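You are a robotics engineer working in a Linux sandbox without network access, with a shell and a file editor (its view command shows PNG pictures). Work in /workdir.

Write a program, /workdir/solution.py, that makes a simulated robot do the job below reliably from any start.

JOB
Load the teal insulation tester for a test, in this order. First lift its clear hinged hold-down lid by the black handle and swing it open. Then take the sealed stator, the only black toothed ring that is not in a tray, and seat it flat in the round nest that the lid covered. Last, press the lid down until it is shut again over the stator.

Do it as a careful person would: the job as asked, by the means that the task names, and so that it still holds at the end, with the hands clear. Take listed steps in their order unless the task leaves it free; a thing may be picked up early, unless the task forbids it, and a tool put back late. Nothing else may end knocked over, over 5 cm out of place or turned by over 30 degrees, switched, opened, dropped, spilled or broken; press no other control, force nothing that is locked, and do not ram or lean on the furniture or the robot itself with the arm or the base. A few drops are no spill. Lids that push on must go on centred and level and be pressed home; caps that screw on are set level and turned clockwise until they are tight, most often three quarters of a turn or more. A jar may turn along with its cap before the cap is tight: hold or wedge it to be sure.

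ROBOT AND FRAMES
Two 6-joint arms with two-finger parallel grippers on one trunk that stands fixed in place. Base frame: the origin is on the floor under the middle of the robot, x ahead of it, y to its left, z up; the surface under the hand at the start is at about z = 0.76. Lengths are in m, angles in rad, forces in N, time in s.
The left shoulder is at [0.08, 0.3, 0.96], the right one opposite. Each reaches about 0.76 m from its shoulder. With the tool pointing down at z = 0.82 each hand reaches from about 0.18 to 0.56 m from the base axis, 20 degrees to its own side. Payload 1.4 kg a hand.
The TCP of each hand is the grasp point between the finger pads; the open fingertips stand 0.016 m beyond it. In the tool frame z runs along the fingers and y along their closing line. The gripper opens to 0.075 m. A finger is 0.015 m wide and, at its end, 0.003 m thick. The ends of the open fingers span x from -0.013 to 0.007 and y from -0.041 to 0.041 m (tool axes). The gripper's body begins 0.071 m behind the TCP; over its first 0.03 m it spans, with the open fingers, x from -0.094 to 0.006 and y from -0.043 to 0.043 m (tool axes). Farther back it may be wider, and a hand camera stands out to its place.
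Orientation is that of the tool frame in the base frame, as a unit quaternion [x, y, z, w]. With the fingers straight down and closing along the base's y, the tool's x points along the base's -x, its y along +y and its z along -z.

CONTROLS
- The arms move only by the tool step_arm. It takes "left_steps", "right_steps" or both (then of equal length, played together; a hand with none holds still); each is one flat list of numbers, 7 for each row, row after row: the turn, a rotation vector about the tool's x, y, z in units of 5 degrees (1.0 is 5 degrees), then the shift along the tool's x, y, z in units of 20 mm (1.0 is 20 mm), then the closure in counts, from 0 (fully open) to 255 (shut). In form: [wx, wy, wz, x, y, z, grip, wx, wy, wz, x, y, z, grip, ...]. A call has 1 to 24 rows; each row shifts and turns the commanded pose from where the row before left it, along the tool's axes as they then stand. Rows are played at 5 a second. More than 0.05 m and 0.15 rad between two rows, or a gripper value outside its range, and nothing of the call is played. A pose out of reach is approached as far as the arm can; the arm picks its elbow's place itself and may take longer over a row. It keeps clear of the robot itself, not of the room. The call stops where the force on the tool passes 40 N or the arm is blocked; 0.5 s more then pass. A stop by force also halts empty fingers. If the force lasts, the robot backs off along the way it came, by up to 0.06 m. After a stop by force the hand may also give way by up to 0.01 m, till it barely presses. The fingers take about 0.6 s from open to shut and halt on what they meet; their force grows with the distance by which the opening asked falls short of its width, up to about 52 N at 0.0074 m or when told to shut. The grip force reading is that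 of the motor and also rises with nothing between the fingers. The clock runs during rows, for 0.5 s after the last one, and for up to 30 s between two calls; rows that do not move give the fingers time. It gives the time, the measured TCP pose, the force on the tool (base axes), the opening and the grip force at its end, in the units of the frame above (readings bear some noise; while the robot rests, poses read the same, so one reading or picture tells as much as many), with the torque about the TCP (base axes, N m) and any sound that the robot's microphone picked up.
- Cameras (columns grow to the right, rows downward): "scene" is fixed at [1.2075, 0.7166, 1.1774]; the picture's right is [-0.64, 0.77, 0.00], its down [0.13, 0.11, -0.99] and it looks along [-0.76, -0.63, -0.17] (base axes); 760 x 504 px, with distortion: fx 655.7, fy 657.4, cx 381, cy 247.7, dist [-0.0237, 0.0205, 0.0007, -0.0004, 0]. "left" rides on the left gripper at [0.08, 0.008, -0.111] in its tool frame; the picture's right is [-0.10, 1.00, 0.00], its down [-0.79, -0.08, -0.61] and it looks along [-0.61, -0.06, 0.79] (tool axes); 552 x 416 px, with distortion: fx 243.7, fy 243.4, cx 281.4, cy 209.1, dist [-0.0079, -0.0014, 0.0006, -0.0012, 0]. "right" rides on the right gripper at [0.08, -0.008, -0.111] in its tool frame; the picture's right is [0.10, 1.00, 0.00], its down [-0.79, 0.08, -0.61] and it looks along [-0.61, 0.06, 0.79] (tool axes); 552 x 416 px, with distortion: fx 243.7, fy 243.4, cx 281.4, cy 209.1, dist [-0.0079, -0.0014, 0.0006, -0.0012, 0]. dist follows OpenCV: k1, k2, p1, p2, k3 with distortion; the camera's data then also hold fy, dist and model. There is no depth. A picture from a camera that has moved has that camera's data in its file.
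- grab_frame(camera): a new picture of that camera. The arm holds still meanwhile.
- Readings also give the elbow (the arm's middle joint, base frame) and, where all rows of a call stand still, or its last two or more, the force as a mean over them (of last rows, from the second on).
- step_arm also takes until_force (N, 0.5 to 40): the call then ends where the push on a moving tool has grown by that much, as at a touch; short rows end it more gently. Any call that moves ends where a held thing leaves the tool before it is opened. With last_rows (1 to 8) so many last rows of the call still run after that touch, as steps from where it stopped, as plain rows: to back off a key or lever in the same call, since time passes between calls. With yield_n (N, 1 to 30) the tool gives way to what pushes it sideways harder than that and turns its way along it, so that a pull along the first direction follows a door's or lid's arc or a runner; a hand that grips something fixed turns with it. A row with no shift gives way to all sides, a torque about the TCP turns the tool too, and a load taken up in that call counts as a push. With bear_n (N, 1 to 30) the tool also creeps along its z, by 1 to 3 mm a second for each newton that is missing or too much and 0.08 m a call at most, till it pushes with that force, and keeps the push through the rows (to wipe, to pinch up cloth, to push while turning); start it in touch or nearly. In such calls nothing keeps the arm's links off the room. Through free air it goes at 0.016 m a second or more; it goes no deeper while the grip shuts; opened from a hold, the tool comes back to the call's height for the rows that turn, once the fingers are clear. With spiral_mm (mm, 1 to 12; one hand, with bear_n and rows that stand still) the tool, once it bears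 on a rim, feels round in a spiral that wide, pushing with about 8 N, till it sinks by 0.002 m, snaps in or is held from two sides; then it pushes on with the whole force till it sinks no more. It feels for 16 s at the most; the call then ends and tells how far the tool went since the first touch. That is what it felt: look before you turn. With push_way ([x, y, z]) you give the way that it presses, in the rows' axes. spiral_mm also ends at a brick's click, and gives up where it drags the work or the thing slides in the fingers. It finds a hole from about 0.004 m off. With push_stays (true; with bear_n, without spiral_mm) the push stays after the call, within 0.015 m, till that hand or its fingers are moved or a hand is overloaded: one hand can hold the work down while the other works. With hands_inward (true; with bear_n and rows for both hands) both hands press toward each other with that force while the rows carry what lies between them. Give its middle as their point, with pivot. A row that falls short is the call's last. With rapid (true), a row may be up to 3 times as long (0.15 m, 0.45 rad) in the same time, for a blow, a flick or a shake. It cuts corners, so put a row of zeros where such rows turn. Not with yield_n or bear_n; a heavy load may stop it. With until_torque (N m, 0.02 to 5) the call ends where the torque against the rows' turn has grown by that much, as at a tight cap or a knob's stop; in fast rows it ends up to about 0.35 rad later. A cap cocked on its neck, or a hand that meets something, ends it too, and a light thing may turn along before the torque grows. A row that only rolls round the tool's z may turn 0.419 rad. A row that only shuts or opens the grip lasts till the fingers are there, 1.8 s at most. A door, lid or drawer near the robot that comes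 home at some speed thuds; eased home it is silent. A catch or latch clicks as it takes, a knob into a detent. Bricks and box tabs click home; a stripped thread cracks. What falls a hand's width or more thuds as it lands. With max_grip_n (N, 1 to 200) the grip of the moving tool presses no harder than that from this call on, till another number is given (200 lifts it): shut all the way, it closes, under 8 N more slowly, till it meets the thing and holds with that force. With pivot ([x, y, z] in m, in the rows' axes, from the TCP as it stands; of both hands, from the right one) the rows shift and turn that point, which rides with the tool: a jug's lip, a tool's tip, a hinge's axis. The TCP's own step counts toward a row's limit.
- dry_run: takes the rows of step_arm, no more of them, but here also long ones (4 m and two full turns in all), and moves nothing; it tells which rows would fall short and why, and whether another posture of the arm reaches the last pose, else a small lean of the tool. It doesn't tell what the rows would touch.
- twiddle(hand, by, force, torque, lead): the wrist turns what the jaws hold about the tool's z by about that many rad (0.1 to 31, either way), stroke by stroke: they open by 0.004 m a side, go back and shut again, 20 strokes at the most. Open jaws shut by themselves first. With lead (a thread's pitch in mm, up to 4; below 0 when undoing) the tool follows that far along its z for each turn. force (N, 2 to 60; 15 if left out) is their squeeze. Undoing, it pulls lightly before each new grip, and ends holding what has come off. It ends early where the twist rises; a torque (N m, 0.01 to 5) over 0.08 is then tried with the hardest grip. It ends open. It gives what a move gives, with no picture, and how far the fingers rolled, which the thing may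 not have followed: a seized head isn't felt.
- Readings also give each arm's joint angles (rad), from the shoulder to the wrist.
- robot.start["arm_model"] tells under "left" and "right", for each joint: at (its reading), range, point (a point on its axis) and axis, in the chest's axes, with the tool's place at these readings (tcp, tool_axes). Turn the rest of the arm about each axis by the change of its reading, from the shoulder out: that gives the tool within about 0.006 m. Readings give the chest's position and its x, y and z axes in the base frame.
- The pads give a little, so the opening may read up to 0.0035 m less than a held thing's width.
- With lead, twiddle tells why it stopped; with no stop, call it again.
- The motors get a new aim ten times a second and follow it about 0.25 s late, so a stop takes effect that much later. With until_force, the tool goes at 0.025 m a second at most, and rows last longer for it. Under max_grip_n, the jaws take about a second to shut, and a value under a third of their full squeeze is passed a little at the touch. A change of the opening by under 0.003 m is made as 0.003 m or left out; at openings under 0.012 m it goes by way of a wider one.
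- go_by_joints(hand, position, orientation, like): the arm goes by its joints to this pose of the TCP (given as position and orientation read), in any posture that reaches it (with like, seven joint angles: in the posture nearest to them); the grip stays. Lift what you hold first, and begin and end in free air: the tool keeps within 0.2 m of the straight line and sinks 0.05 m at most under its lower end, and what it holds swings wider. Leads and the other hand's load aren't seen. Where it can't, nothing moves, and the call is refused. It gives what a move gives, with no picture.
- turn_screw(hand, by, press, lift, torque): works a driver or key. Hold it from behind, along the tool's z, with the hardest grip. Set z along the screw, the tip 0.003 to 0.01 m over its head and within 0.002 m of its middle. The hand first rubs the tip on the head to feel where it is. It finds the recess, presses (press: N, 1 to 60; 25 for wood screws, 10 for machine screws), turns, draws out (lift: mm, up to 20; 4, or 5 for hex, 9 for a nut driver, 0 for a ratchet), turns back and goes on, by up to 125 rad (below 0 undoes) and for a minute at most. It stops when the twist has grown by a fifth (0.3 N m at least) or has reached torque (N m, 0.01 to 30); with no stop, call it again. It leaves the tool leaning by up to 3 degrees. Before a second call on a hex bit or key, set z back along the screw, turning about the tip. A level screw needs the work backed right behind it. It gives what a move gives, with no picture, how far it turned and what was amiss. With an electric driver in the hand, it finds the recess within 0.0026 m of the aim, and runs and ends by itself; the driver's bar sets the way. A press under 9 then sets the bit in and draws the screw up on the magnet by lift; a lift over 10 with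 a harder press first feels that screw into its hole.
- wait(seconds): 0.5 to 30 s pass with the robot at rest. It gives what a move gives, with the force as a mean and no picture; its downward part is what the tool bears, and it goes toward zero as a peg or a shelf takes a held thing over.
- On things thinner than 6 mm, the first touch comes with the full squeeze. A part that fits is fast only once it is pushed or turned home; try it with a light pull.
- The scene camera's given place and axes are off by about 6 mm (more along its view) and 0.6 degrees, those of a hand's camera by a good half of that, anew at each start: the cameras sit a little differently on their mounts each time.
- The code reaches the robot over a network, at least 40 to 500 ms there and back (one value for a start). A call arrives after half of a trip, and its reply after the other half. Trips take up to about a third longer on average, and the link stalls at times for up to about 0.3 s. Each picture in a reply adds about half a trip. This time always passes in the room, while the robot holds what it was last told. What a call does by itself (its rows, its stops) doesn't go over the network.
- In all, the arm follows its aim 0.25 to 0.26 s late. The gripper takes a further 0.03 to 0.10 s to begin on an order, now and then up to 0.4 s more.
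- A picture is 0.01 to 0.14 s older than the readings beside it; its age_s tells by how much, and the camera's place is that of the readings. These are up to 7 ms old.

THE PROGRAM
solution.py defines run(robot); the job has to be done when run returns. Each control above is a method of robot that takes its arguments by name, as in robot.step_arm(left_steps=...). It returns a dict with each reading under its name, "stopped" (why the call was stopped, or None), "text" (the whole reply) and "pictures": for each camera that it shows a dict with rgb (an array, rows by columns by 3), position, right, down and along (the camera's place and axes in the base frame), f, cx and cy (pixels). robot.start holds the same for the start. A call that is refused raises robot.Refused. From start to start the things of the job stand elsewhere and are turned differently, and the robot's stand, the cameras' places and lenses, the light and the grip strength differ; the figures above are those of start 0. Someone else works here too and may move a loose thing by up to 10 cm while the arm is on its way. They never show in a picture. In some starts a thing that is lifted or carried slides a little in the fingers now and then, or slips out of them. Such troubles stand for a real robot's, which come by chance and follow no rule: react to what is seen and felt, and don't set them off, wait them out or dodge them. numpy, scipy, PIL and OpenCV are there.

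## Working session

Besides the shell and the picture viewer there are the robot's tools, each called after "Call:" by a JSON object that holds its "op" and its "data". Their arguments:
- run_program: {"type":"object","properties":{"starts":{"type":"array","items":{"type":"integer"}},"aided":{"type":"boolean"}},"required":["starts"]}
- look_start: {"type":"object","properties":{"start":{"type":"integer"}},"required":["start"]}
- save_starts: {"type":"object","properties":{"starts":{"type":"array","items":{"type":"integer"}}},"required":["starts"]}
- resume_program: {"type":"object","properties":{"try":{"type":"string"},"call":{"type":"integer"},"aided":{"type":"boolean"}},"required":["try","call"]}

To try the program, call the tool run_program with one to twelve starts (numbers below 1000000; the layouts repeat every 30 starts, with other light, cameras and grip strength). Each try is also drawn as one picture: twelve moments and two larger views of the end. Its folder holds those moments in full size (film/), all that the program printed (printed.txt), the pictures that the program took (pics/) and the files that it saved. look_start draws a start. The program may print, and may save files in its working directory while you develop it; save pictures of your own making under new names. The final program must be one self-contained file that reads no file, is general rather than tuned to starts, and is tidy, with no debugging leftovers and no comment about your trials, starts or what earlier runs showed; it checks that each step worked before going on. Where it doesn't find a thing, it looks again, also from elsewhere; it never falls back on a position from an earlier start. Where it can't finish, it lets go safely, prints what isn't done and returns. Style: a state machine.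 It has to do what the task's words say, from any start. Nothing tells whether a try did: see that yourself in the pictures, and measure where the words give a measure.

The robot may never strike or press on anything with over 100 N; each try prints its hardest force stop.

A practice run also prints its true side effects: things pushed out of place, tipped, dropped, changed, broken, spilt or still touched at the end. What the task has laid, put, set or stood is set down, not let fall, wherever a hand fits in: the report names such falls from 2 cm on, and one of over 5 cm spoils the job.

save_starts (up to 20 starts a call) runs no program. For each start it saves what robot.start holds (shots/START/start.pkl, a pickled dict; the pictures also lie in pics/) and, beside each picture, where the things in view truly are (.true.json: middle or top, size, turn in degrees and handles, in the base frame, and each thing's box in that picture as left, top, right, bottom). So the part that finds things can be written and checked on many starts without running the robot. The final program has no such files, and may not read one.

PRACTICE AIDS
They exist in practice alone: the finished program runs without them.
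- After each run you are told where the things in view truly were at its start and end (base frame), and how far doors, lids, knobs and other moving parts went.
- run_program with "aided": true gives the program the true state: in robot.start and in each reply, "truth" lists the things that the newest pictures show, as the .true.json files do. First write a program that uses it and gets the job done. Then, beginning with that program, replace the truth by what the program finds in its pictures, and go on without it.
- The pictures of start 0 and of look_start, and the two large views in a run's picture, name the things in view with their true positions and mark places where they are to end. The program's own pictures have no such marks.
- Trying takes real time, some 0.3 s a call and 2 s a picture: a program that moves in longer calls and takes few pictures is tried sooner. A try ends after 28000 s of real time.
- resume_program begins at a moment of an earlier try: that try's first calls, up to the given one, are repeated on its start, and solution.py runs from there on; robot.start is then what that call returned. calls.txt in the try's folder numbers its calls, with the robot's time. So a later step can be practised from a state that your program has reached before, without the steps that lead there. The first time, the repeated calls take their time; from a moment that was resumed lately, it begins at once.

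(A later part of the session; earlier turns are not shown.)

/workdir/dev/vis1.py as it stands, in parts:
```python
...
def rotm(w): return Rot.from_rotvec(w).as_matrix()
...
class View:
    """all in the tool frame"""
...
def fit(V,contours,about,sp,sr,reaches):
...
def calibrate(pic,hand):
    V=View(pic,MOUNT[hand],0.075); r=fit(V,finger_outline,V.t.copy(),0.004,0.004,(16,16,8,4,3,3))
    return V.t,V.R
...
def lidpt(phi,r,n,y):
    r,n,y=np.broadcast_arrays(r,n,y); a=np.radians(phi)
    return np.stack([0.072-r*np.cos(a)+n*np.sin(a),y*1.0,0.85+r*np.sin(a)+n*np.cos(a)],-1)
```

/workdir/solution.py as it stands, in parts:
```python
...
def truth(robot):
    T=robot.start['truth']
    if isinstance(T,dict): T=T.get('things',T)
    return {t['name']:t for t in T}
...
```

View /workdir/pics/m.png

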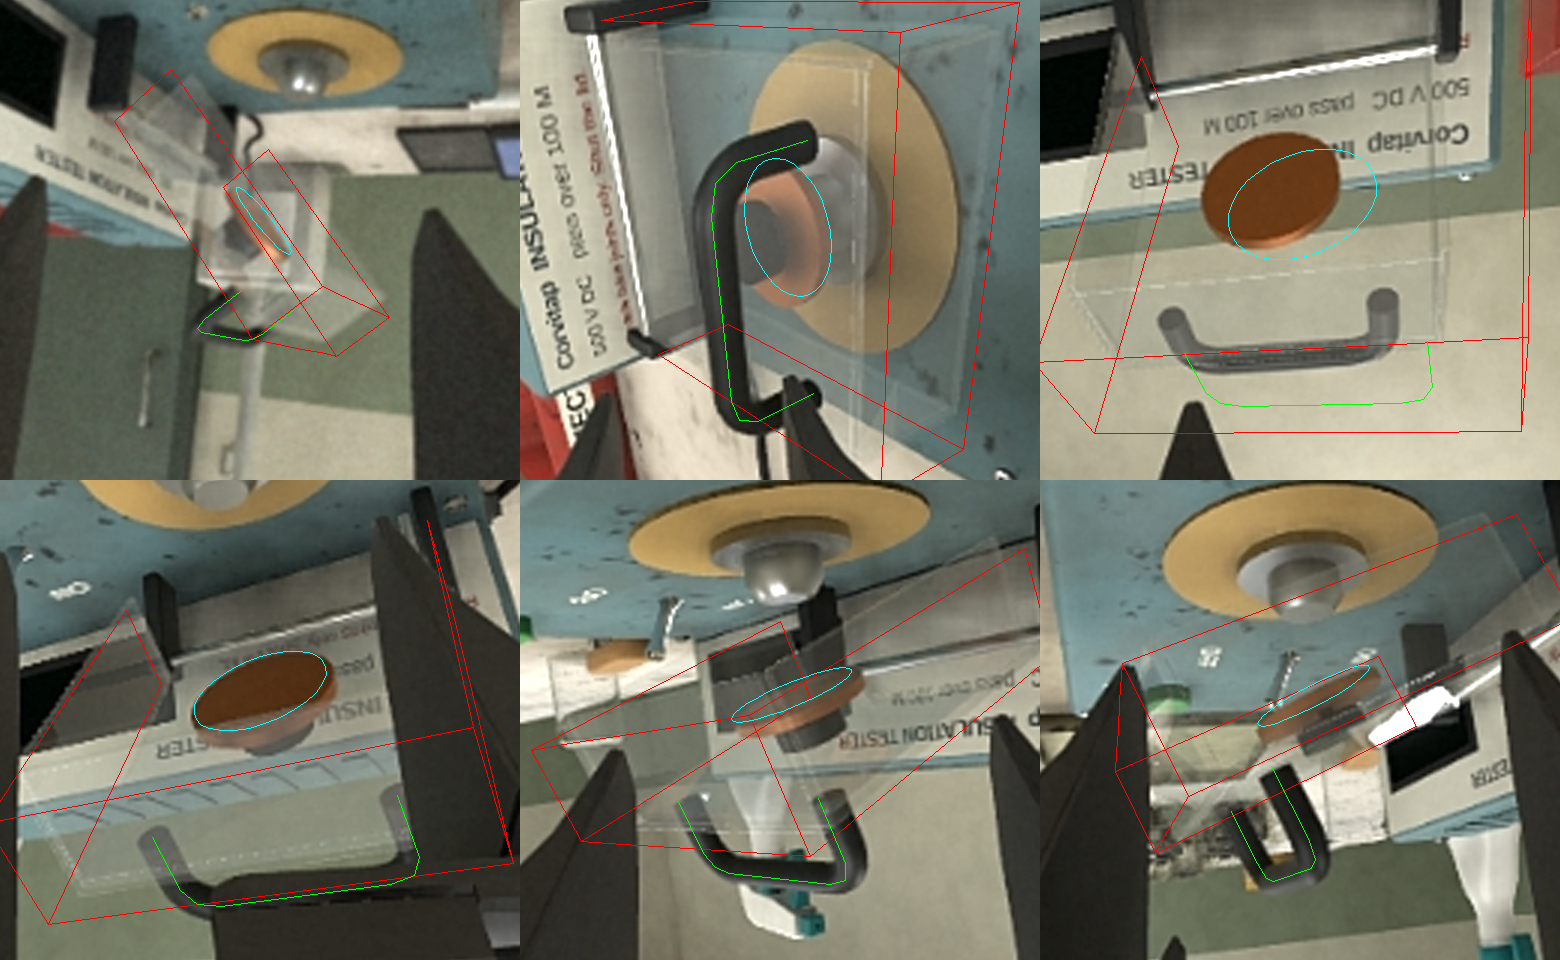

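```bash
cd /workdir/dev; cat > lib1.py <<'EOF'
import pickle
DOWN=np.diag([-1.,1,-1])
def rz(d): return Rot.from_euler('z',d,degrees=True).as_matrix()
def ry(d): return Rot.from_euler('y',d,degrees=True).as_matrix()
def ori(az,tilt,roll=0): return rz(az)@ry(-tilt)@DOWN@rz(roll)
def rv(R): return Rot.from_matrix(R).as_rotvec()
LOG=[]
def save(): pickle.dump(LOG,open('log.pkl','wb'))
class World: origin=np.zeros(3); last=None
class Arm:
    def __init__(s,robot,hand,W):
        s.r=robot; s.h=hand; s.W=W; s.grip=0
        W.last=W.last or robot.start
        s.cp,s.cR=s.read(); s.dp=np.zeros(3); s.dR=np.eye(3)
        s.mount=calibrate(robot.start['pictures'][hand],hand)
    def read(s):
        L=s.W.last
        return np.array(L[s.h+'_position'])-s.W.origin,Rot.from_quat(L[s.h+'_orientation']).as_matrix()
    def pose(s):
        p,R=s.read(); return p+s.dp,s.dR@R
    def width(s): return s.W.last[s.h+'_gripper_width']
    def send(s,way,step=0.03,turn=0.12,**kw):
        rows=[];p,R=s.cp,s.cR
        for (p1,R1) in way:
            w=rv(R.T@R1)
            n=max(1,int(np.ceil(max(np.linalg.norm(p1-p)/step,np.linalg.norm(w)/turn))))
            d=(p1-p)/n
            for i in range(n):
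                rows.append(list(np.degrees(w/n)/5)+list(R.T@d/0.02)+[s.grip])
                R=R@rotm(w/n)
            p=p1
        s.cp,s.cR=p,R
        for i in range(0,len(rows),24):
            s.W.last=s.r.step_arm(**{s.h+'_steps':[float(x) for r in rows[i:i+24] for x in r]},**kw)
            if s.W.last['stopped']: s.cp,s.cR=s.read(); break
    def show(s,tag):
        if tag is None: return
        p,R=s.read();L=s.W.last
        print(f"{tag:8s} {s.h[0]} t{L['clock']:.0f} pos",(s.pose()[0]*1000).round(1),'bias',((s.cp-p)*1000).round(1),np.degrees(rv(s.cR@R.T)).round(1),'F',L[s.h+'_contact_force'],'w',L[s.h+'_gripper_width'],'gf',L[s.h+'_grasp_force'],L['stopped'] or '', L.get('sound',''))
    def go(s,p,R,tag=None,keep=0.0,lim=0.07,**kw):
        pm,Rm=s.read()
        b=(s.cp-pm)*keep; w=rv(s.cR@Rm.T)*keep
        if np.linalg.norm(b)>lim: k=lim/np.linalg.norm(b); b*=k; w*=k
        s.send([(np.array(p)-s.dp+b,rotm(w)@s.dR.T@R)],**kw); s.show(tag)
    def servo(s,p,R,tag=None,n=3,tol=0.0015,keep0=0.0,**kw):
        for i in range(n):
            s.go(p,R,None,keep=1.0 if i else keep0,**kw)
            if np.linalg.norm(s.pose()[0]-p)<tol: break
        s.show(tag and tag+str(i))
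    def close(s,g,tag='grip',**kw):
        s.grip=g; s.send([(s.cp,s.cR)]*2,**kw); s.show(tag)
    def look(s,tag='',fitit=True,sp=0.008,sr=0.06):
        r=s.r.grab_frame(camera=s.h)
        V=View(r['pictures'][s.h],s.mount,s.width()); p,R=s.pose()
        V.t=p+R@V.t; V.R=R@V.R; V.truth={t['name']:t for t in r.get('truth') or []}
        f=fit(V,tester_outline,p,sp,sr,(25,25,12,6,3,3)) if fitit else None
        txt=''
        if f is not None:
            n=np.bincount(f['kind'][abs(f['r'])<1],minlength=4); txt=f"n {n} sd {(f['sd'][:3]*1000).round(1)}"
            if n.sum()>60 and (n>15).sum()>=2:
                s.dp=s.dp+f['x'][:3]; s.dR=rotm(f['x'][3:])@s.dR
            else: txt+=' REJ'
        p,R=s.pose(); V.t=p+R@s.mount[0]; V.R=R@s.mount[1]
        lid=V.truth.get('tester lid'); st=V.truth.get('sealed stator')
        print(f"   look#{len(LOG)} {s.h[0]} {tag} dp",(s.dp*1000).round(1),'dr',np.degrees(rv(s.dR)).round(1),txt,'LID',lid and lid['now'],'ST',st and (((st['centre']-s.W.origin)*1000).round(0).tolist(),st['yaw'],st['tilt']))
        LOG.append(dict(tag=tag,cam=s.h,pic=V.pic,truth=V.truth,state={k:v for k,v in s.W.last.items() if k!='pictures'},mount=s.mount,t=V.t,R=V.R,origin=s.W.origin,pose=(p,R)))
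        return V
def setup(robot):
    T={t['name']:t for t in robot.start['truth']}
    W=World(); piv=np.array(T['tester lid']['pivot']); W.origin=np.array([piv[0]-0.072,piv[1],0])
    return W,Arm(robot,'left',W),Arm(robot,'right',W),np.array(T['sealed stator']['centre'])-W.origin
def open_lid(L,R,W):
    R.go([0.36,-0.3,0.95]-W.origin,ori(0,15))
    R.go([-0.08,-0.21,0.96],ori(60,50),'watch');R.look('w')
    L.go([0.42,0.3,0.98]-W.origin,ori(0,30))
    L.go([-0.09,0.05,0.97],ori(-25,30),'look');L.look('look')
    H=lambda phi:lidpt(phi,0.107,0.032,0)
    O=ori(0,55,-90)
    L.grip=140
    L.go(H(0)-0.05*O[:,2],O,'pre');L.look('pre')
    L.servo(H(0)+0.002*O[:,2],O,'at',step=0.015)
    L.close(255,max_grip_n=15)
    for phi in (8,16,24,32,40,48,50):
        O=ori(0,55-phi*0.1,-90)
        L.go(H(phi)+0.002*O[:,2],O,f'phi{phi}',keep=0.9,step=0.008)
    L.go(*L.pose(),'relax')
    L.close(170)
    L.servo(L.pose()[0]-0.07*O[:,2],O,'back',n=1,step=0.015);R.look('b')
EOF
cat > e4.py <<'EOF'
def run(robot):
    W,L,R,st=setup(robot)
    open_lid(L,R,W)
    L.grip=255
    O=ori(-15,80,0)
    P=lambda x,z:np.array([0.072+x,0,0.85+z])
    L.go(P(-0.17,0.10),ori(-15,60,0),'pushpre');L.look('pp')
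    L.go(P(-0.15,0.045),O,'pushpre');L.look('pp');R.look('pp')
    for x,z in ((-0.12,0.045),(-0.10,0.052),(-0.08,0.066),(-0.06,0.082),(-0.04,0.094),(-0.02,0.10),(-0.008,0.10),(-0.008,0.10)):
        L.go(P(x,z),O,'push',keep=0.8,step=0.01);R.look('p')
    L.look('pe')
    L.go(P(-0.15,0.09),O,'back');R.look('b');L.look('b')
    L.grip=0
    R.go([0.36,-0.33,0.95]-W.origin,ori(0,15))
    b=np.array([0.06,0.3,0])-W.origin; d=st-b; az=np.degrees(np.arctan2(d[1],d[0]))
    L.go(np.array([-0.15,0.0,0.95]),ori(-20,30));L.look('s')
    for tilt,back,up in ((25,0.06,0.14),(20,0.0,0.09),(40,0.04,0.10),(40,0.03,0.06),(40,0.0,0.05)):
        O=ori(az,tilt)
        L.go(st+[0,0,up]-back*rz(az)[:,0],O,'s');L.look('s')
    save()
EOF
cat vis1.py lib1.py e4.py > ../solution.py
```

```text
(no output)
```

Call:
{"op": "run_program", "data": {"starts": [17], "aided": true}}

```text
start 17: the program ran to its end; ended at 62 s after 61 calls; force stops 0; side effects: none; picture: runs/007_start17/film.png
truly, at the start (base frame, m): tester lid middle [0.592, 0.015, 0.847], turned to -0.0 degrees (shut 0.0, open 95.0); sealed stator middle [0.376, -0.17, 0.773], turned -134.0 degrees; tester nest top [0.595, 0.015, 0.812], turned -90.0 degrees; rubber stamp middle [0.36, 0.34, 0.799], turned -86.0 degrees; pad of batch slips middle [0.375, 0.19, 0.764], turned -86.0 degrees; ink pad middle [0.535, 0.315, 0.768], turned -90.0 degrees; marker pen middle [0.52, 0.185, 0.769], turned -8.0 degrees; rag middle [0.38, -0.472, 0.769], its own corners [[0.3, -0.461, 0.761], [0.306, -0.547, 0.77], [0.468, -0.463, 0.766], [0.447, -0.409, 0.76]], 58% lying open; grooved block middle [0.36, -0.508, 0.765], turned -63.0 degrees; test button middle [0.56, -0.13, 0.814], slid to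 -0.0 (shut 0.0, open 0.004); drip pan middle [0.577, -0.44, 0.768], turned -88.0 degrees; nozzle cap middle [0.57, -0.5, 0.784], turned -90.0 degrees; tester power switch middle [0.608, -0.08, 0.822], turned to -0.0 degrees (shut 0.0, open 50.0); contact pad middle [0.595, 0.015, 0.837], slid to -0.0 (shut 0.0, open 0.003); sealant tube middle [0.428, -0.635, 0.77], turned 122.0 degrees; insulation tester cord middle [0.733, 0.22, 0.769]
truly, at the end (base frame, m): tester lid middle [0.671, 0.015, 0.925], turned to 94.9 degrees (shut 0.0, open 95.0); sealed stator middle [0.376, -0.17, 0.773], turned -134.0 degrees; tester nest top [0.595, 0.015, 0.812], turned -90.0 degrees; test button middle [0.56, -0.13, 0.814], slid to -0.0 (shut 0.0, open 0.004); rag middle [0.38, -0.472, 0.769], its own corners [[0.3, -0.461, 0.761], [0.306, -0.547, 0.77], [0.468, -0.463, 0.766], [0.447, -0.409, 0.76]], 58% lying open; tester power switch middle [0.608, -0.08, 0.822], turned to -0.0 degrees (shut 0.0, open 50.0); grooved block middle [0.36, -0.508, 0.765], turned -63.0 degrees; drip pan middle [0.577, -0.44, 0.768], turned -88.0 degrees; insulation tester middle [0.63, -0.04, 0.827], turned -90.0 degrees; nozzle cap middle [0.57, -0.5, 0.784], turned -90.0 degrees; contact pad middle [0.66, 0.015, 0.923], slid to -0.0 (shut 0.0, open 0.003); pad of batch slips middle [0.375, 0.19, 0.764], turned -86.0 degrees; sealant tube middle [0.428, -0.635, 0.77], turned 122.0 degrees; marker pen middle [0.52, 0.185, 0.769], turned -8.0 degrees; parts brush middle [0.77, -0.4, 0.777], turned -82.0 degrees; solvent spray middle [0.805, -0.265, 0.895], turned -82.0 degrees
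truly, parts that move: tester lid turns from 0 (shut) to 95 (open) degrees: -0 at the start, -0 to 95 on the way, 94.9 at the end; test button slides from 0 (shut) to 4 (open) mm: -0 at the start, -0 to -0 on the way, -0 at the end; tester power switch turns from 0 (shut) to 50 (open) degrees: -0 at the start, -0 to -0 on the way, -0 at the end; contact pad slides from 0 (shut) to 3 (open) mm: -0 at the start, -0 to 3 on the way, -0 at the end; solvent spray trigger turns from 0 (shut) to 20 (open) degrees: -0 at the start, -0 to -0 on the way, -0 at the end
 ST ([-219.0, -185.0, 773.0], -134.0, 0)
push     l t46 pos [ 55.5  -1.4 941.5] bias [14.1  2.1 16.3] [-1.4 -3.7  0.3] F [-18.6, 8.3, 0.3] w 0.0 gf 25.6  
   look#13 r p dp [-3.6 -1.8  0.9] dr [-0.2 -2.4  1. ] n [52 16 45 45] sd [0.6 0.6 0.6] LID 95.0 ST ([-219.0, -185.0, 773.0], -134.0, 0)
push     l t47 pos [ 58.7  -1.1 942.7] bias [16.5  2.8 20.4] [-2.  -4.5  0.2] F [-18.4, 6.8, 1.6] w 0.0 gf 25.8  
   look#14 r p dp [-6.3 -2.2 -2.4] dr [-0.2 -3.2  1.1] n [53 15 45 41] sd [0.6 0.6 0.6] LID 95.0 ST ([-219.0, -185.0, 773.0], -134.0, 0)
   look#15 l pe dp [-3.8  1.   2.4] dr [ 1.1 -1.2  0.8] n [ 0  0  0 34] sd [5.6 3.4 1.7] REJ LID 95.0 ST ([-219.0, -185.0, 773.0], -134.0, 0)
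back     l t49 pos [-76.3   0.4 933.6] bias [-1.7 -0.4  6.4] [-0.6 -0.6  0.1] F [5.0, -2.9, -2.0] w 0.0 gf 25.8  
   look#16 r b dp [-1.7 -2.1  3.2] dr [-0.2 -1.8  1. ] n [51 16 36 48] sd [0.6 0.6 0.6] LID 94.9 ST ([-219.0, -185.0, 773.0], -134.0, 0)
   look#17 l b dp [-3.8  1.   2.4] dr [ 1.1 -1.2  0.8] n [ 0  7  8 33] sd [1.1 2.8 1.2] REJ LID 94.9 ST ([-219.0, -185.0, 773.0], -134.0, 0)
   look#18 l s dp [-2.2 -2.1 -0. ] dr [ 1.2 -1.8 -0.5] n [56 18 60 75] sd [0.5 0.7 0.7] LID 94.9 ST ([-219.0, -185.0, 773.0], -134.0, 0)
s        l t56 pos [-251.  -135.3  916.6] bias [-1.5  0.1 -3.6] [ 0.2  0.4 -0.5] F [-5.4, 8.2, -2.4] w 0.075 gf 0.1  
   look#19 l s dp [-0.8 -1.7 -2.9] dr [ 0.7 -2.1 -0.5] n [ 8 18 34 32] sd [0.7 2.  1.2] LID 94.9 ST ([-219.0, -185.0, 773.0], -134.0, 0)
s        l t58 pos [-223.3 -177.   875.4] bias [  4.3  -8.  -12.4] [ 1.3  1.  -0.3] F [-2.9, 3.2, 2.1] w 0.075 gf 0.1  
   look#20 l s dp [ 1.6 -1.7 -3.9] dr [ 0.5 -2.4 -0.5] n [ 0 19 33 29] sd [1.1 1.5 1.6] LID 94.9 ST ([-219.0, -185.0, 773.0], -134.0, 0)
s        l t59 pos [-245.7 -142.6  875.5] bias [ 4.3 -9.2 -2.5] [0.3 0.4 0. ] F [5.4, -7.2, -1.0] w 0.075 gf 0.1  
   look#21 l s dp [-0.5 -0.5 -4.6] dr [ 1.3 -2.   0.2] n [ 0 16 21 37] sd [1.9 2.4 1.8] LID 94.9 ST ([-219.0, -185.0, 773.0], -134.0, 0)
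s        l t61 pos [-240.3 -152.4  847.1] bias [  4.6  -7.7 -14.1] [ 0.9  0.9 -0.3] F [-1.7, 3.1, 2.7] w 0.075 gf 0.1  
   look#22 l s dp [-0.5 -0.5 -4.6] dr [ 1.3 -2.   0.2] n [ 0 14 19 13] sd [1.9 2.3 1.7] REJ LID 94.9 ST ([-219.0, -185.0, 773.0], -134.0, 0)
s        l t62 pos [-224.1 -176.2  835.6] bias [  5.1  -8.8 -12.6] [ 1.   1.1 -0.4] F [-4.1, 6.4, 0.5] w 0.075 gf 0.0  
   look#23 l s dp [-0.5 -0.5 -4.6] dr [ 1.3 -2.   0.2] n [ 0 11 14  7] sd [2.2 2.1 1.7] REJ LID 94.9 ST ([-219.0, -185.0, 773.0], -134.0, 0)
```

```bash
cd /workdir/dev; ls -la; cat vis1.py
```

```text
total 683672
drwxr-xr-x 2 agent agent      4096 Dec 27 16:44 .
drwxr-xr-x 7 agent agent      4096 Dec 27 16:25 ..
-rw-r--r-- 1 agent agent 265163848 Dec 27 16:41 Vs.pkl
-rw-r--r-- 1 agent agent       575 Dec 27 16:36 cam0.py
-rw-r--r-- 1 agent agent      1117 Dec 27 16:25 e1.py
-rw-r--r-- 1 agent agent      1274 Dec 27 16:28 e2.py
-rw-r--r-- 1 agent agent      1996 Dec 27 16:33 e3.py
-rw-r--r-- 1 agent agent       931 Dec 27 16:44 e4.py
-rw-r--r-- 1 agent agent      2059 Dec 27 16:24 kin.py
-rw-r--r-- 1 agent agent      3053 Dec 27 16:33 lib0.py
-rw-r--r-- 1 agent agent      4589 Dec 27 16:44 lib1.py
-rw-r--r-- 1 agent agent       694 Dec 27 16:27 mont.py
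-rw-r--r-- 1 agent agent 434819991 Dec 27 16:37 res.pkl
-rw-r--r-- 1 agent agent      1200 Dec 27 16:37 t1.py
-rw-r--r-- 1 agent agent      3516 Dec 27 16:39 t2.py
-rw-r--r-- 1 agent agent      1509 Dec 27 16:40 t3.py
-rw-r--r-- 1 agent agent      5688 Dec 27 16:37 vis0.py
-rw-r--r-- 1 agent agent      9394 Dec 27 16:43 vis1.py
-rw-r--r-- 1 agent agent       644 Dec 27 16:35 zoom.py
import numpy as np, cv2
from scipy.spatial.transform import Rotation as Rot
np.set_printoptions(precision=4,suppress=True,linewidth=170)
def unit(v): return v/np.linalg.norm(v,axis=-1,keepdims=True)
def rotm(w): return Rot.from_rotvec(w).as_matrix()
def pick(img,uv):
    return cv2.remap(img.astype(np.float32,copy=False),uv[...,0].astype(np.float32),uv[...,1].astype(np.float32),cv2.INTER_LINEAR,borderValue=0)
MOUNT={'left':(np.array([0.0804,0.008,-0.1113]),np.array([[-0.0976,-0.787,-0.6092],[0.9952,-0.0771,-0.0598],[-0.0004,-0.612,0.7908]])),
 'right':(np.array([0.0804,-0.008,-0.1113]),np.array([[0.0976,-0.787,-0.6092],[0.9952,0.0771,0.0598],[0.0004,-0.612,0.7908]]))}
class View:
    """all in the tool frame"""
    def __init__(s,pic,mount,width):
        s.pic=pic; s.t,s.R=mount[0].copy(),Rot.from_matrix(mount[1]).as_matrix()
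        im=pic['rgb'].astype(np.float32)
        h,w=im.shape[:2]
        g=im[int(h*.89):int(h*.985),int(w*.4):int(w*.62)].reshape(-1,3).mean(0)+2
        im=(im+2)*(g[1]/g)
        s.img=cv2.GaussianBlur(im,(0,0),0.7)
        b=cv2.GaussianBlur(im,(0,0),1.3)
        s.u=np.log(b[...,0]/b[...,1]); s.v=np.log(b[...,2]/b[...,1]); s.lum=b.mean(2)/g[1]
        m=np.zeros((h,w),np.uint8)
        for sg in (-1,1):
            a=width/2
            for part in ([(0.005,a,0.016),(0.005,a+.003,0.016),(0.005,a+.0064,-0.006),(-0.022,a,-0.006),(-0.01,a,0.01),(-0.004,a,0.016)],
                         [(0.005,a+.0064,-0.006),(-0.022,a,-0.006),(0.005,a+.022,-0.043),(0.005,a+.027,-0.058),(-0.06,a,-0.058),(0.005,a,-0.006)],
                         [(0.005,a+.028,-0.054),(0.005,0,-0.054),(0.005,0,-0.11),(0.005,0.06,-0.11),(0.005,a+.03,-0.06)]):
                cv2.fillConvexPoly(m,cv2.convexHull(np.round(s.project(np.array(part)*[1,sg,1])).astype(np.int32)),1)
        s.free=cv2.dilate(m,np.ones((5,5),np.uint8))==0
        s.teal=(s.u<-0.06)&(s.v>-0.07)&(s.v<0.25)&(s.lum>0.6)&s.free
        s.tan=(s.u>0.05)&(s.v<-0.14)&(s.u<0.25)&(s.lum>1.0)&s.free
        s.green=(s.u<-0.28)&(s.v<-0.15)&(s.lum>0.8)&s.free
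        s.other=~s.teal&s.free&(s.lum>0.8)
    def project(s,X):
        p=s.pic
        Y=(np.atleast_2d(X)-s.t)@s.R
        z=np.maximum(Y[:,2],1e-3)
        x=Y[:,0]/z;y=Y[:,1]/z;r2=np.minimum(x*x+y*y,4);k1,k2,p1,p2,k3=p['dist']
        g=1+k1*r2+k2*r2*r2+k3*r2**3
        return np.c_[p['cx']+p['f']*(x*g+2*p1*x*y+p2*(r2+2*x*x)),p['cy']+p['fy']*(y*g+p1*(r2+2*y*y)+2*p2*x*y)]
    def rays(s,uv):
        p=s.pic
        K=np.array([[p['f'],0,p['cx']],[0,p['fy'],p['cy']],[0,0,1]])
        n=cv2.undistortPoints(np.array(uv,float).reshape(-1,1,2),K,np.array(p['dist'],float)).reshape(-1,2)
        return unit(np.c_[n,np.ones(len(n))]@s.R.T)
    def on_plane(s,uv,k,z):
        d=s.rays(uv); return s.t+d*((z-s.t[k])/d[:,k])[:,None]
    def edges(V,P,N,T,inner,outer,reach):
        uv=V.project(P); t=unit(V.project(P+1e-4*T)-uv+1e-12); n=np.c_[t[:,1],-t[:,0]]
        n*=np.sign(((V.project(P+1e-4*N)-uv)*n).sum(1))[:,None]
        s=np.arange(-reach-4,reach+4.01,0.5)
        line=uv[:,None]+s[None,:,None]*n[:,None]
        col=pick(V.img,line); I=pick(inner,line); O=pick(outer,line)
        m=8
        sh=lambda a,d:a[:,m+d:a.shape[1]-m+d]
        ok=(np.maximum(sh(I,-5),sh(I,-8))>0.5)&(np.maximum(sh(O,5),sh(O,8))>0.5)
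        way=unit(sh(col,5)-sh(col,-5)+1e-6)
        grad=((sh(col,1)-sh(col,-1))*way).sum(2)
        sc=grad*ok*np.exp(-0.5*(s[m:-m]/reach)**2)
        j=np.clip(sc.argmax(1),1,sc.shape[1]-2);i=np.arange(len(P))
        a,b,c=grad[i,j-1],grad[i,j],grad[i,j+1]
        good=(sc[i,j]>1)&(b>=a)&(b>=c)&(((P-V.t)@V.R[:,2])>0.02)
        d=s[m:-m][j]+0.25*(a-c)/np.minimum(a-2*b+c,-1e-6)
        return uv+d[:,None]*n,n,good
def circle(c,r,n=48):
    a=np.arange(n)*2*np.pi/n; d=np.c_[np.cos(a),np.sin(a),0*a]
    return np.array(c)+r*d,d,np.cross([0,0,1],d)
def fit(V,contours,about,sp,sr,reaches):
    R0,t0=V.R.copy(),V.t.copy(); x=np.zeros(6)
    def place(x):
        Q=rotm(x[3:]); V.R,V.t=Q@R0,about+x[:3]+Q@(t0-about)
    W=np.diag(1/np.array([sp]*3+[sr]*3)**2)
    for reach in reaches:
        F=[]
        for k,(P,N,T,I,O) in enumerate(contours(V)):
            if len(P)==0: continue
            q,n,g=V.edges(P,N,T,I,O,reach); F.append((P[g],q[g],n[g],np.full(g.sum(),k),np.flatnonzero(g)))
        P,q,n,kind,idx=[np.concatenate(a) for a in zip(*F)]
        if len(P)<10: return None
        def f(x):
            place(x); return ((V.project(P)-q)*n).sum(1)
        for it in range(5):
            r=f(x);J=np.stack([(f(x+1e-5*e)-r)/1e-5 for e in np.eye(6)],1)
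            c=max(0.7,reach/4)
            w=1/(1+(r/c)**2)/c**2/2
            H=J.T@(J*w[:,None])+W
            x=x-np.linalg.solve(H,J.T@(w*r)+W@x)
        r=f(x)
    return dict(x=x,r=r,kind=kind,q=q,n=n,P=P,idx=idx,sd=np.sqrt(np.diag(np.linalg.inv(H))))
def finger_outline(V,width=0.075):
    out=[];a=width/2;dark=V.lum<1.7
    for sg in (-1,1):
        z=np.arange(0.013,-0.035,-0.003); th=np.interp(z,[-0.035,-0.02,-0.006,0.004,0.013],[0.0174,0.0108,0.0063,0.0049,0.0032])
        x=np.arange(-0.004,-0.04,-0.003)
        for p,n in ((np.c_[0*z+0.005,sg*(a+th),z],[0,sg,0]),(np.c_[x,sg*(a+np.interp(x,[-.04,-.01,-.004],[5e-4,-2e-4,4e-4])),np.interp(x,[-.04,-.01,-.004],[-.03,.01,.016])],[0,-sg,0]),(np.c_[[0.0043]*2,sg*(a+np.array([0.0012,0.002])),[0.016]*2],[1,0,1])):
            out.append((p,np.tile(n,(len(p),1)),unit(np.gradient(p,axis=0))))
    return [[np.vstack(a) for a in zip(*out)]+[dark,~dark]]
def calibrate(pic,hand):
    V=View(pic,MOUNT[hand],0.075); r=fit(V,finger_outline,V.t.copy(),0.004,0.004,(16,16,8,4,3,3))
    return V.t,V.R
G=dict(x0=-0.085,x1=0.155,y0=-0.19,y1=0.08,z0=0.764,rho=0.005,disc=0.0478,bx=-0.035,by=-0.145,br=0.0115,bz=0.818,hx0=0.095,hy0=-0.19,hy1=0.08,hz=0.895)
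def box_outline(lo,hi,rho,eye,step=0.008):
    P=[];N=[];T=[]
    lo=np.array(lo);hi=np.array(hi)
    for k in range(3):
        i,j=(k+1)%3,(k+2)%3
        for si in (-1,1):
            for sj in (-1,1):
                a=np.zeros(3); a[i]=hi[i]-rho if si>0 else lo[i]+rho; a[j]=hi[j]-rho if sj>0 else lo[j]+rho
                e=np.eye(3)[k]
                n=unit(np.cross(e,eye-a)); 
                if n[i]*si<0: n=-n
                if n[j]*sj<0: continue
                t=np.linspace(lo[k]+0.008,hi[k]-0.008,(30,34,6)[k])
                P.append(a+rho*n+t[:,None]*e);N.append(np.tile(n,(len(t),1)));T.append(np.tile(e,(len(t),1)))
    return np.vstack(P),np.vstack(N),np.vstack(T)
def tester_outline(V,G=G,eye=None):
    eye=V.t if eye is None else eye
    out=[[*circle([0,0,0.812],G['disc'],60),V.tan,V.teal]]
    c=np.array([G['bx'],G['by'],G['bz']])
    P,N,T=circle(c,G['br'],20); P[N@(eye-[-0.035,-0.145,0.819])>0,2]=0.81; out.append([P,N,T,V.green,V.teal])
    P,N,T=box_outline([G['x0'],G['y0'],G['z0']],[G['x1'],G['y1'],0.81],G['rho'],eye)
    k=P[:,0]<0.0901; out.append([P[k],N[k],T[k],V.teal,V.other])
    P,N,T=box_outline([G['hx0'],G['hy0'],0.81],[G['x1'],G['hy1'],G['hz']],G['rho'],eye)
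    k=P[:,2]>0.82; out.append([P[k],N[k],T[k],V.teal,V.other])
    return out
def draw(V,pts,s=3,lines=()):
    im=cv2.resize(V.pic['rgb'][...,::-1],None,fx=s,fy=s,interpolation=cv2.INTER_CUBIC)
    for uv,c in pts:
        for u in uv:
            if abs(u).max()<2000: cv2.circle(im,(int((u[0]+.5)*s),int((u[1]+.5)*s)),1,c,-1)
    for uv,c in lines:
        cv2.polylines(im,[np.clip((uv+.5)*s,-9000,9000).astype(np.int32)],False,c,1)
    return im
def world_view(e,mount,origin):
    h=e['cam']; V=View(e['pic'],mount,e['state'][h+'_gripper_width'])
    R=Rot.from_quat(e['state'][h+'_orientation']).as_matrix(); t=np.array(e['state'][h+'_position'])-origin
    V.t=t+R@V.t; V.R=R@V.R; V.tcp=t; V.tool=R
    return V
def load(run,start,nest):
    import pickle
    d=pickle.load(open(f'../shots/{start}/start.pkl','rb'))
    M={h:calibrate(d['pictures'][h],h) for h in ('left','right')}
    out=[]
    for i,e in enumerate(pickle.load(open(f'../runs/{run}/log.pkl','rb'))):
        if e['cam']=='scene': continue
        V=world_view(e,M[e['cam']],np.array([*nest,0])); V.e=e; V.name=f"{run[:3]}/{i}/{e['cam'][0]}/{e['tag']}"
        V.fit=fit(V,tester_outline,V.tcp,0.01,0.1,(25,25,12,6,3,3))
        if V.fit: out.append(V)
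    return out
def rect(V,o,ex,ey,xr,yr,s,grid=10,gain=1.0):
    """picture laid onto a plane; ranges in mm, s px per mm, y up"""
    xs=np.arange(xr[0]*s,xr[1]*s)/s; ys=np.arange(yr[1]*s,yr[0]*s,-1)/s
    X=np.array(o)+xs[None,:,None]*1e-3*np.array(ex)+ys[:,None,None]*1e-3*np.array(ey)
    uv=V.project(X.reshape(-1,3)).reshape(len(ys),len(xs),2).astype(np.float32)
    im=cv2.remap(np.ascontiguousarray(V.pic['rgb'][...,::-1]),uv[...,0],uv[...,1],cv2.INTER_CUBIC)
    im=np.clip(im*gain,0,255).astype(np.uint8)
    for x in range(-(-xr[0]//grid)*grid,xr[1],grid):
        if (x//grid)%(1 if s*grid>30 else 2)==0: cv2.putText(im,str(x),(int((x-xr[0])*s)-8,10),0,0.35,(0,255,255),1)
        for y in range(-(-yr[0]//grid)*grid,yr[1],grid):
            cv2.circle(im,(int((x-xr[0])*s),int((yr[1]-y)*s)),1,(0,255,255),-1)
    for y in range(-(-yr[0]//grid)*grid,yr[1],grid): cv2.putText(im,str(y),(0,int((yr[1]-y)*s)+3),0,0.35,(0,255,255),1)
    cv2.putText(im,V.name,(30,im.shape[0]-5),0,0.4,(255,255,255),1)
    return im
def lidpt(phi,r,n,y):
    r,n,y=np.broadcast_arrays(r,n,y); a=np.radians(phi)
    return np.stack([0.072-r*np.cos(a)+n*np.sin(a),y*1.0,0.85+r*np.sin(a)+n*np.cos(a)],-1)
```

```bash
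cd /workdir/dev; cat lib1.py; echo ------; cat e4.py; echo -----; cat kin.py; echo ----; cat mont.py zoom.py; ls ../runs ../runs/007_start17
```

```text
import pickle
DOWN=np.diag([-1.,1,-1])
def rz(d): return Rot.from_euler('z',d,degrees=True).as_matrix()
def ry(d): return Rot.from_euler('y',d,degrees=True).as_matrix()
def ori(az,tilt,roll=0): return rz(az)@ry(-tilt)@DOWN@rz(roll)
def rv(R): return Rot.from_matrix(R).as_rotvec()
LOG=[]
def save(): pickle.dump(LOG,open('log.pkl','wb'))
class World: origin=np.zeros(3); last=None
class Arm:
    def __init__(s,robot,hand,W):
        s.r=robot; s.h=hand; s.W=W; s.grip=0
        W.last=W.last or robot.start
        s.cp,s.cR=s.read(); s.dp=np.zeros(3); s.dR=np.eye(3)
        s.mount=calibrate(robot.start['pictures'][hand],hand)
    def read(s):
        L=s.W.last
        return np.array(L[s.h+'_position'])-s.W.origin,Rot.from_quat(L[s.h+'_orientation']).as_matrix()
    def pose(s):
        p,R=s.read(); return p+s.dp,s.dR@R
    def width(s): return s.W.last[s.h+'_gripper_width']
    def send(s,way,step=0.03,turn=0.12,**kw):
        rows=[];p,R=s.cp,s.cR
        for (p1,R1) in way:
            w=rv(R.T@R1)
            n=max(1,int(np.ceil(max(np.linalg.norm(p1-p)/step,np.linalg.norm(w)/turn))))
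            d=(p1-p)/n
            for i in range(n):
                rows.append(list(np.degrees(w/n)/5)+list(R.T@d/0.02)+[s.grip])
                R=R@rotm(w/n)
            p=p1
        s.cp,s.cR=p,R
        for i in range(0,len(rows),24):
            s.W.last=s.r.step_arm(**{s.h+'_steps':[float(x) for r in rows[i:i+24] for x in r]},**kw)
            if s.W.last['stopped']: s.cp,s.cR=s.read(); break
    def show(s,tag):
        if tag is None: return
        p,R=s.read();L=s.W.last
        print(f"{tag:8s} {s.h[0]} t{L['clock']:.0f} pos",(s.pose()[0]*1000).round(1),'bias',((s.cp-p)*1000).round(1),np.degrees(rv(s.cR@R.T)).round(1),'F',L[s.h+'_contact_force'],'w',L[s.h+'_gripper_width'],'gf',L[s.h+'_grasp_force'],L['stopped'] or '', L.get('sound',''))
    def go(s,p,R,tag=None,keep=0.0,lim=0.07,**kw):
        pm,Rm=s.read()
        b=(s.cp-pm)*keep; w=rv(s.cR@Rm.T)*keep
        if np.linalg.norm(b)>lim: k=lim/np.linalg.norm(b); b*=k; w*=k
        s.send([(np.array(p)-s.dp+b,rotm(w)@s.dR.T@R)],**kw); s.show(tag)
    def servo(s,p,R,tag=None,n=3,tol=0.0015,keep0=0.0,**kw):
        for i in range(n):
            s.go(p,R,None,keep=1.0 if i else keep0,**kw)
            if np.linalg.norm(s.pose()[0]-p)<tol: break
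        s.show(tag and tag+str(i))
    def close(s,g,tag='grip',**kw):
        s.grip=g; s.send([(s.cp,s.cR)]*2,**kw); s.show(tag)
    def look(s,tag='',fitit=True,sp=0.008,sr=0.06):
        r=s.r.grab_frame(camera=s.h)
        V=View(r['pictures'][s.h],s.mount,s.width()); p,R=s.pose()
        V.t=p+R@V.t; V.R=R@V.R; V.truth={t['name']:t for t in r.get('truth') or []}
        f=fit(V,tester_outline,p,sp,sr,(25,25,12,6,3,3)) if fitit else None
        txt=''
        if f is not None:
            n=np.bincount(f['kind'][abs(f['r'])<1],minlength=4); txt=f"n {n} sd {(f['sd'][:3]*1000).round(1)}"
            if n.sum()>60 and (n>15).sum()>=2:
                s.dp=s.dp+f['x'][:3]; s.dR=rotm(f['x'][3:])@s.dR
            else: txt+=' REJ'
        p,R=s.pose(); V.t=p+R@s.mount[0]; V.R=R@s.mount[1]
        lid=V.truth.get('tester lid'); st=V.truth.get('sealed stator')
        print(f"   look#{len(LOG)} {s.h[0]} {tag} dp",(s.dp*1000).round(1),'dr',np.degrees(rv(s.dR)).round(1),txt,'LID',lid and lid['now'],'ST',st and (((st['centre']-s.W.origin)*1000).round(0).tolist(),st['yaw'],st['tilt']))
        LOG.append(dict(tag=tag,cam=s.h,pic=V.pic,truth=V.truth,state={k:v for k,v in s.W.last.items() if k!='pictures'},mount=s.mount,t=V.t,R=V.R,origin=s.W.origin,pose=(p,R)))
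        return V
def setup(robot):
    T={t['name']:t for t in robot.start['truth']}
    W=World(); piv=np.array(T['tester lid']['pivot']); W.origin=np.array([piv[0]-0.072,piv[1],0])
    return W,Arm(robot,'left',W),Arm(robot,'right',W),np.array(T['sealed stator']['centre'])-W.origin
def open_lid(L,R,W):
    R.go([0.36,-0.3,0.95]-W.origin,ori(0,15))
    R.go([-0.08,-0.21,0.96],ori(60,50),'watch');R.look('w')
    L.go([0.42,0.3,0.98]-W.origin,ori(0,30))
    L.go([-0.09,0.05,0.97],ori(-25,30),'look');L.look('look')
    H=lambda phi:lidpt(phi,0.107,0.032,0)
    O=ori(0,55,-90)
    L.grip=140
    L.go(H(0)-0.05*O[:,2],O,'pre');L.look('pre')
    L.servo(H(0)+0.002*O[:,2],O,'at',step=0.015)
    L.close(255,max_grip_n=15)
    for phi in (8,16,24,32,40,48,50):
        O=ori(0,55-phi*0.1,-90)
        L.go(H(phi)+0.002*O[:,2],O,f'phi{phi}',keep=0.9,step=0.008)
    L.go(*L.pose(),'relax')
    L.close(170)
    L.servo(L.pose()[0]-0.07*O[:,2],O,'back',n=1,step=0.015);R.look('b')
------
def run(robot):
    W,L,R,st=setup(robot)
    open_lid(L,R,W)
    L.grip=255
    O=ori(-15,80,0)
    P=lambda x,z:np.array([0.072+x,0,0.85+z])
    L.go(P(-0.17,0.10),ori(-15,60,0),'pushpre');L.look('pp')
    L.go(P(-0.15,0.045),O,'pushpre');L.look('pp');R.look('pp')
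    for x,z in ((-0.12,0.045),(-0.10,0.052),(-0.08,0.066),(-0.06,0.082),(-0.04,0.094),(-0.02,0.10),(-0.008,0.10),(-0.008,0.10)):
        L.go(P(x,z),O,'push',keep=0.8,step=0.01);R.look('p')
    L.look('pe')
    L.go(P(-0.15,0.09),O,'back');R.look('b');L.look('b')
    L.grip=0
    R.go([0.36,-0.33,0.95]-W.origin,ori(0,15))
    b=np.array([0.06,0.3,0])-W.origin; d=st-b; az=np.degrees(np.arctan2(d[1],d[0]))
    L.go(np.array([-0.15,0.0,0.95]),ori(-20,30));L.look('s')
    for tilt,back,up in ((25,0.06,0.14),(20,0.0,0.09),(40,0.04,0.10),(40,0.03,0.06),(40,0.0,0.05)):
        O=ori(az,tilt)
        L.go(st+[0,0,up]-back*rz(az)[:,0],O,'s');L.look('s')
    save()
-----
import numpy as np, pickle
from scipy.spatial.transform import Rotation as Rot
from scipy.optimize import least_squares
S=pickle.load(open('/workdir/shots/0/start.pkl','rb'))
def fk(hand,q,model=None,pts=False):
    m=(model or S['arm_model'])[hand]
    R=np.eye(3); t=np.zeros(3); P=[]
    for i in range(7):
        a=np.array(m['axis'][i],float); p=np.array(m['point'][i],float)
        P.append(R@p+t+[0,0,0.96])
        if not a.any(): continue
        Ri=Rot.from_rotvec(a/np.linalg.norm(a)*(q[i]-m['at'][i])).as_matrix()
        t=t+R@(p-Ri@p); R=R@Ri
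    pos=R@np.array(m['tcp'])+t+[0,0,0.96]
    Rt=R@np.array(m['tool_axes']).T
    return (pos,Rt,P) if pts else (pos,Rt)
def ik(hand,pos,R,q0=None):
    m=S['arm_model'][hand]
    idx=[0,1,3,4,5,6]
    lo=np.array([m['range'][i][0] for i in idx]);hi=np.array([m['range'][i][1] for i in idx])
    q0=np.array(m['at'] if q0 is None else q0)
    def f(x):
        q=np.zeros(7);q[idx]=x
        p,Rt=fk(hand,q)
        return np.r_[p-pos,0.2*Rot.from_matrix(R.T@Rt).as_rotvec()]
    r=least_squares(f,np.clip(q0[idx],lo+1e-3,hi-1e-3),bounds=(lo,hi))
    q=np.zeros(7);q[idx]=r.x
    return q,np.linalg.norm(r.fun)
DOWN=np.diag([-1.,1,-1])
def ori(az,tilt,roll):
    """tool leaning outward by tilt towards azimuth az, rolled about its z (degrees)"""
    return Rot.from_euler('z',az,degrees=True).as_matrix()@Rot.from_euler('y',-tilt,degrees=True).as_matrix()@DOWN@Rot.from_euler('z',roll,degrees=True).as_matrix()
if __name__=='__main__':
    np.set_printoptions(precision=3,suppress=True,linewidth=150)
    for hand,sy in (('left',.3),('right',-.3)):
      for nx,ny in [(.495,.115),(.495,.015),(.545,.065),(.595,.115),(.595,.065),(.595,.015)]:
        out=[]
        for dx,z in [(-0.028,0.835),(0,0.87),(-0.035,0.882),(0.113,0.954)]:
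          az=np.degrees(np.arctan2(ny-sy,nx+dx-.06))
          for tilt in range(0,91,2):
            q,e=ik(hand,np.array([nx+dx,ny,z]),ori(az,tilt,0))
            if e<1e-4: break
          out.append((tilt,round(q[3],2)))
        print(hand,nx,ny,round(az),out)
----
import sys
from PIL import Image, ImageDraw
def mont(files,out,cols=3,scale=1.0,crop=None):
    ims=[Image.open(f).convert('RGB') for f in files]
    if crop: ims=[i.crop(crop) for i in ims]
    w=int(max(i.width for i in ims)*scale);h=int(max(i.height for i in ims)*scale)
    W=Image.new('RGB',(w*cols,h*((len(ims)+cols-1)//cols)))
    for k,(i,f) in enumerate(zip(ims,files)):
        i=i.resize((int(i.width*scale),int(i.height*scale)),Image.LANCZOS)
        ImageDraw.Draw(i).text((3,3),'/'.join(f.split('/')[-3:]),fill=(255,255,0))
        W.paste(i,((k%cols)*w,(k//cols)*h))
    W.save(out)
if __name__=='__main__':
    mont(sys.argv[4:],sys.argv[1],int(sys.argv[2]),float(sys.argv[3]))
import sys,cv2,numpy as np
def zoom(img,x0,y0,x1,y1,s,step=20):
    c=cv2.resize(img[y0:y1,x0:x1],None,fx=s,fy=s,interpolation=cv2.INTER_CUBIC)
    for x in range(-(-x0//step)*step,x1,step):
        X=int((x-x0+.5)*s); cv2.putText(c,str(x),(X-10,10),0,0.35,(0,255,255),1)
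        for y in range(-(-y0//step)*step,y1,step):
            Y=int((y-y0+.5)*s); cv2.circle(c,(X,Y),1,(0,255,255),-1)
    for y in range(-(-y0//step)*step,y1,step):
        Y=int((y-y0+.5)*s); cv2.putText(c,str(y),(0,Y+3),0,0.35,(0,255,255),1)
    return c
if __name__=='__main__':
    a=sys.argv
    cv2.imwrite('../pics/z.png',zoom(cv2.imread(a[1]),*map(int,a[2:7])))
../runs:
002_start1
004_start6
005_start28
006_start17
007_start17

../runs/007_start17:
calls.txt
film
film.png
log.pkl
pics
printed.txt
solution.py
```

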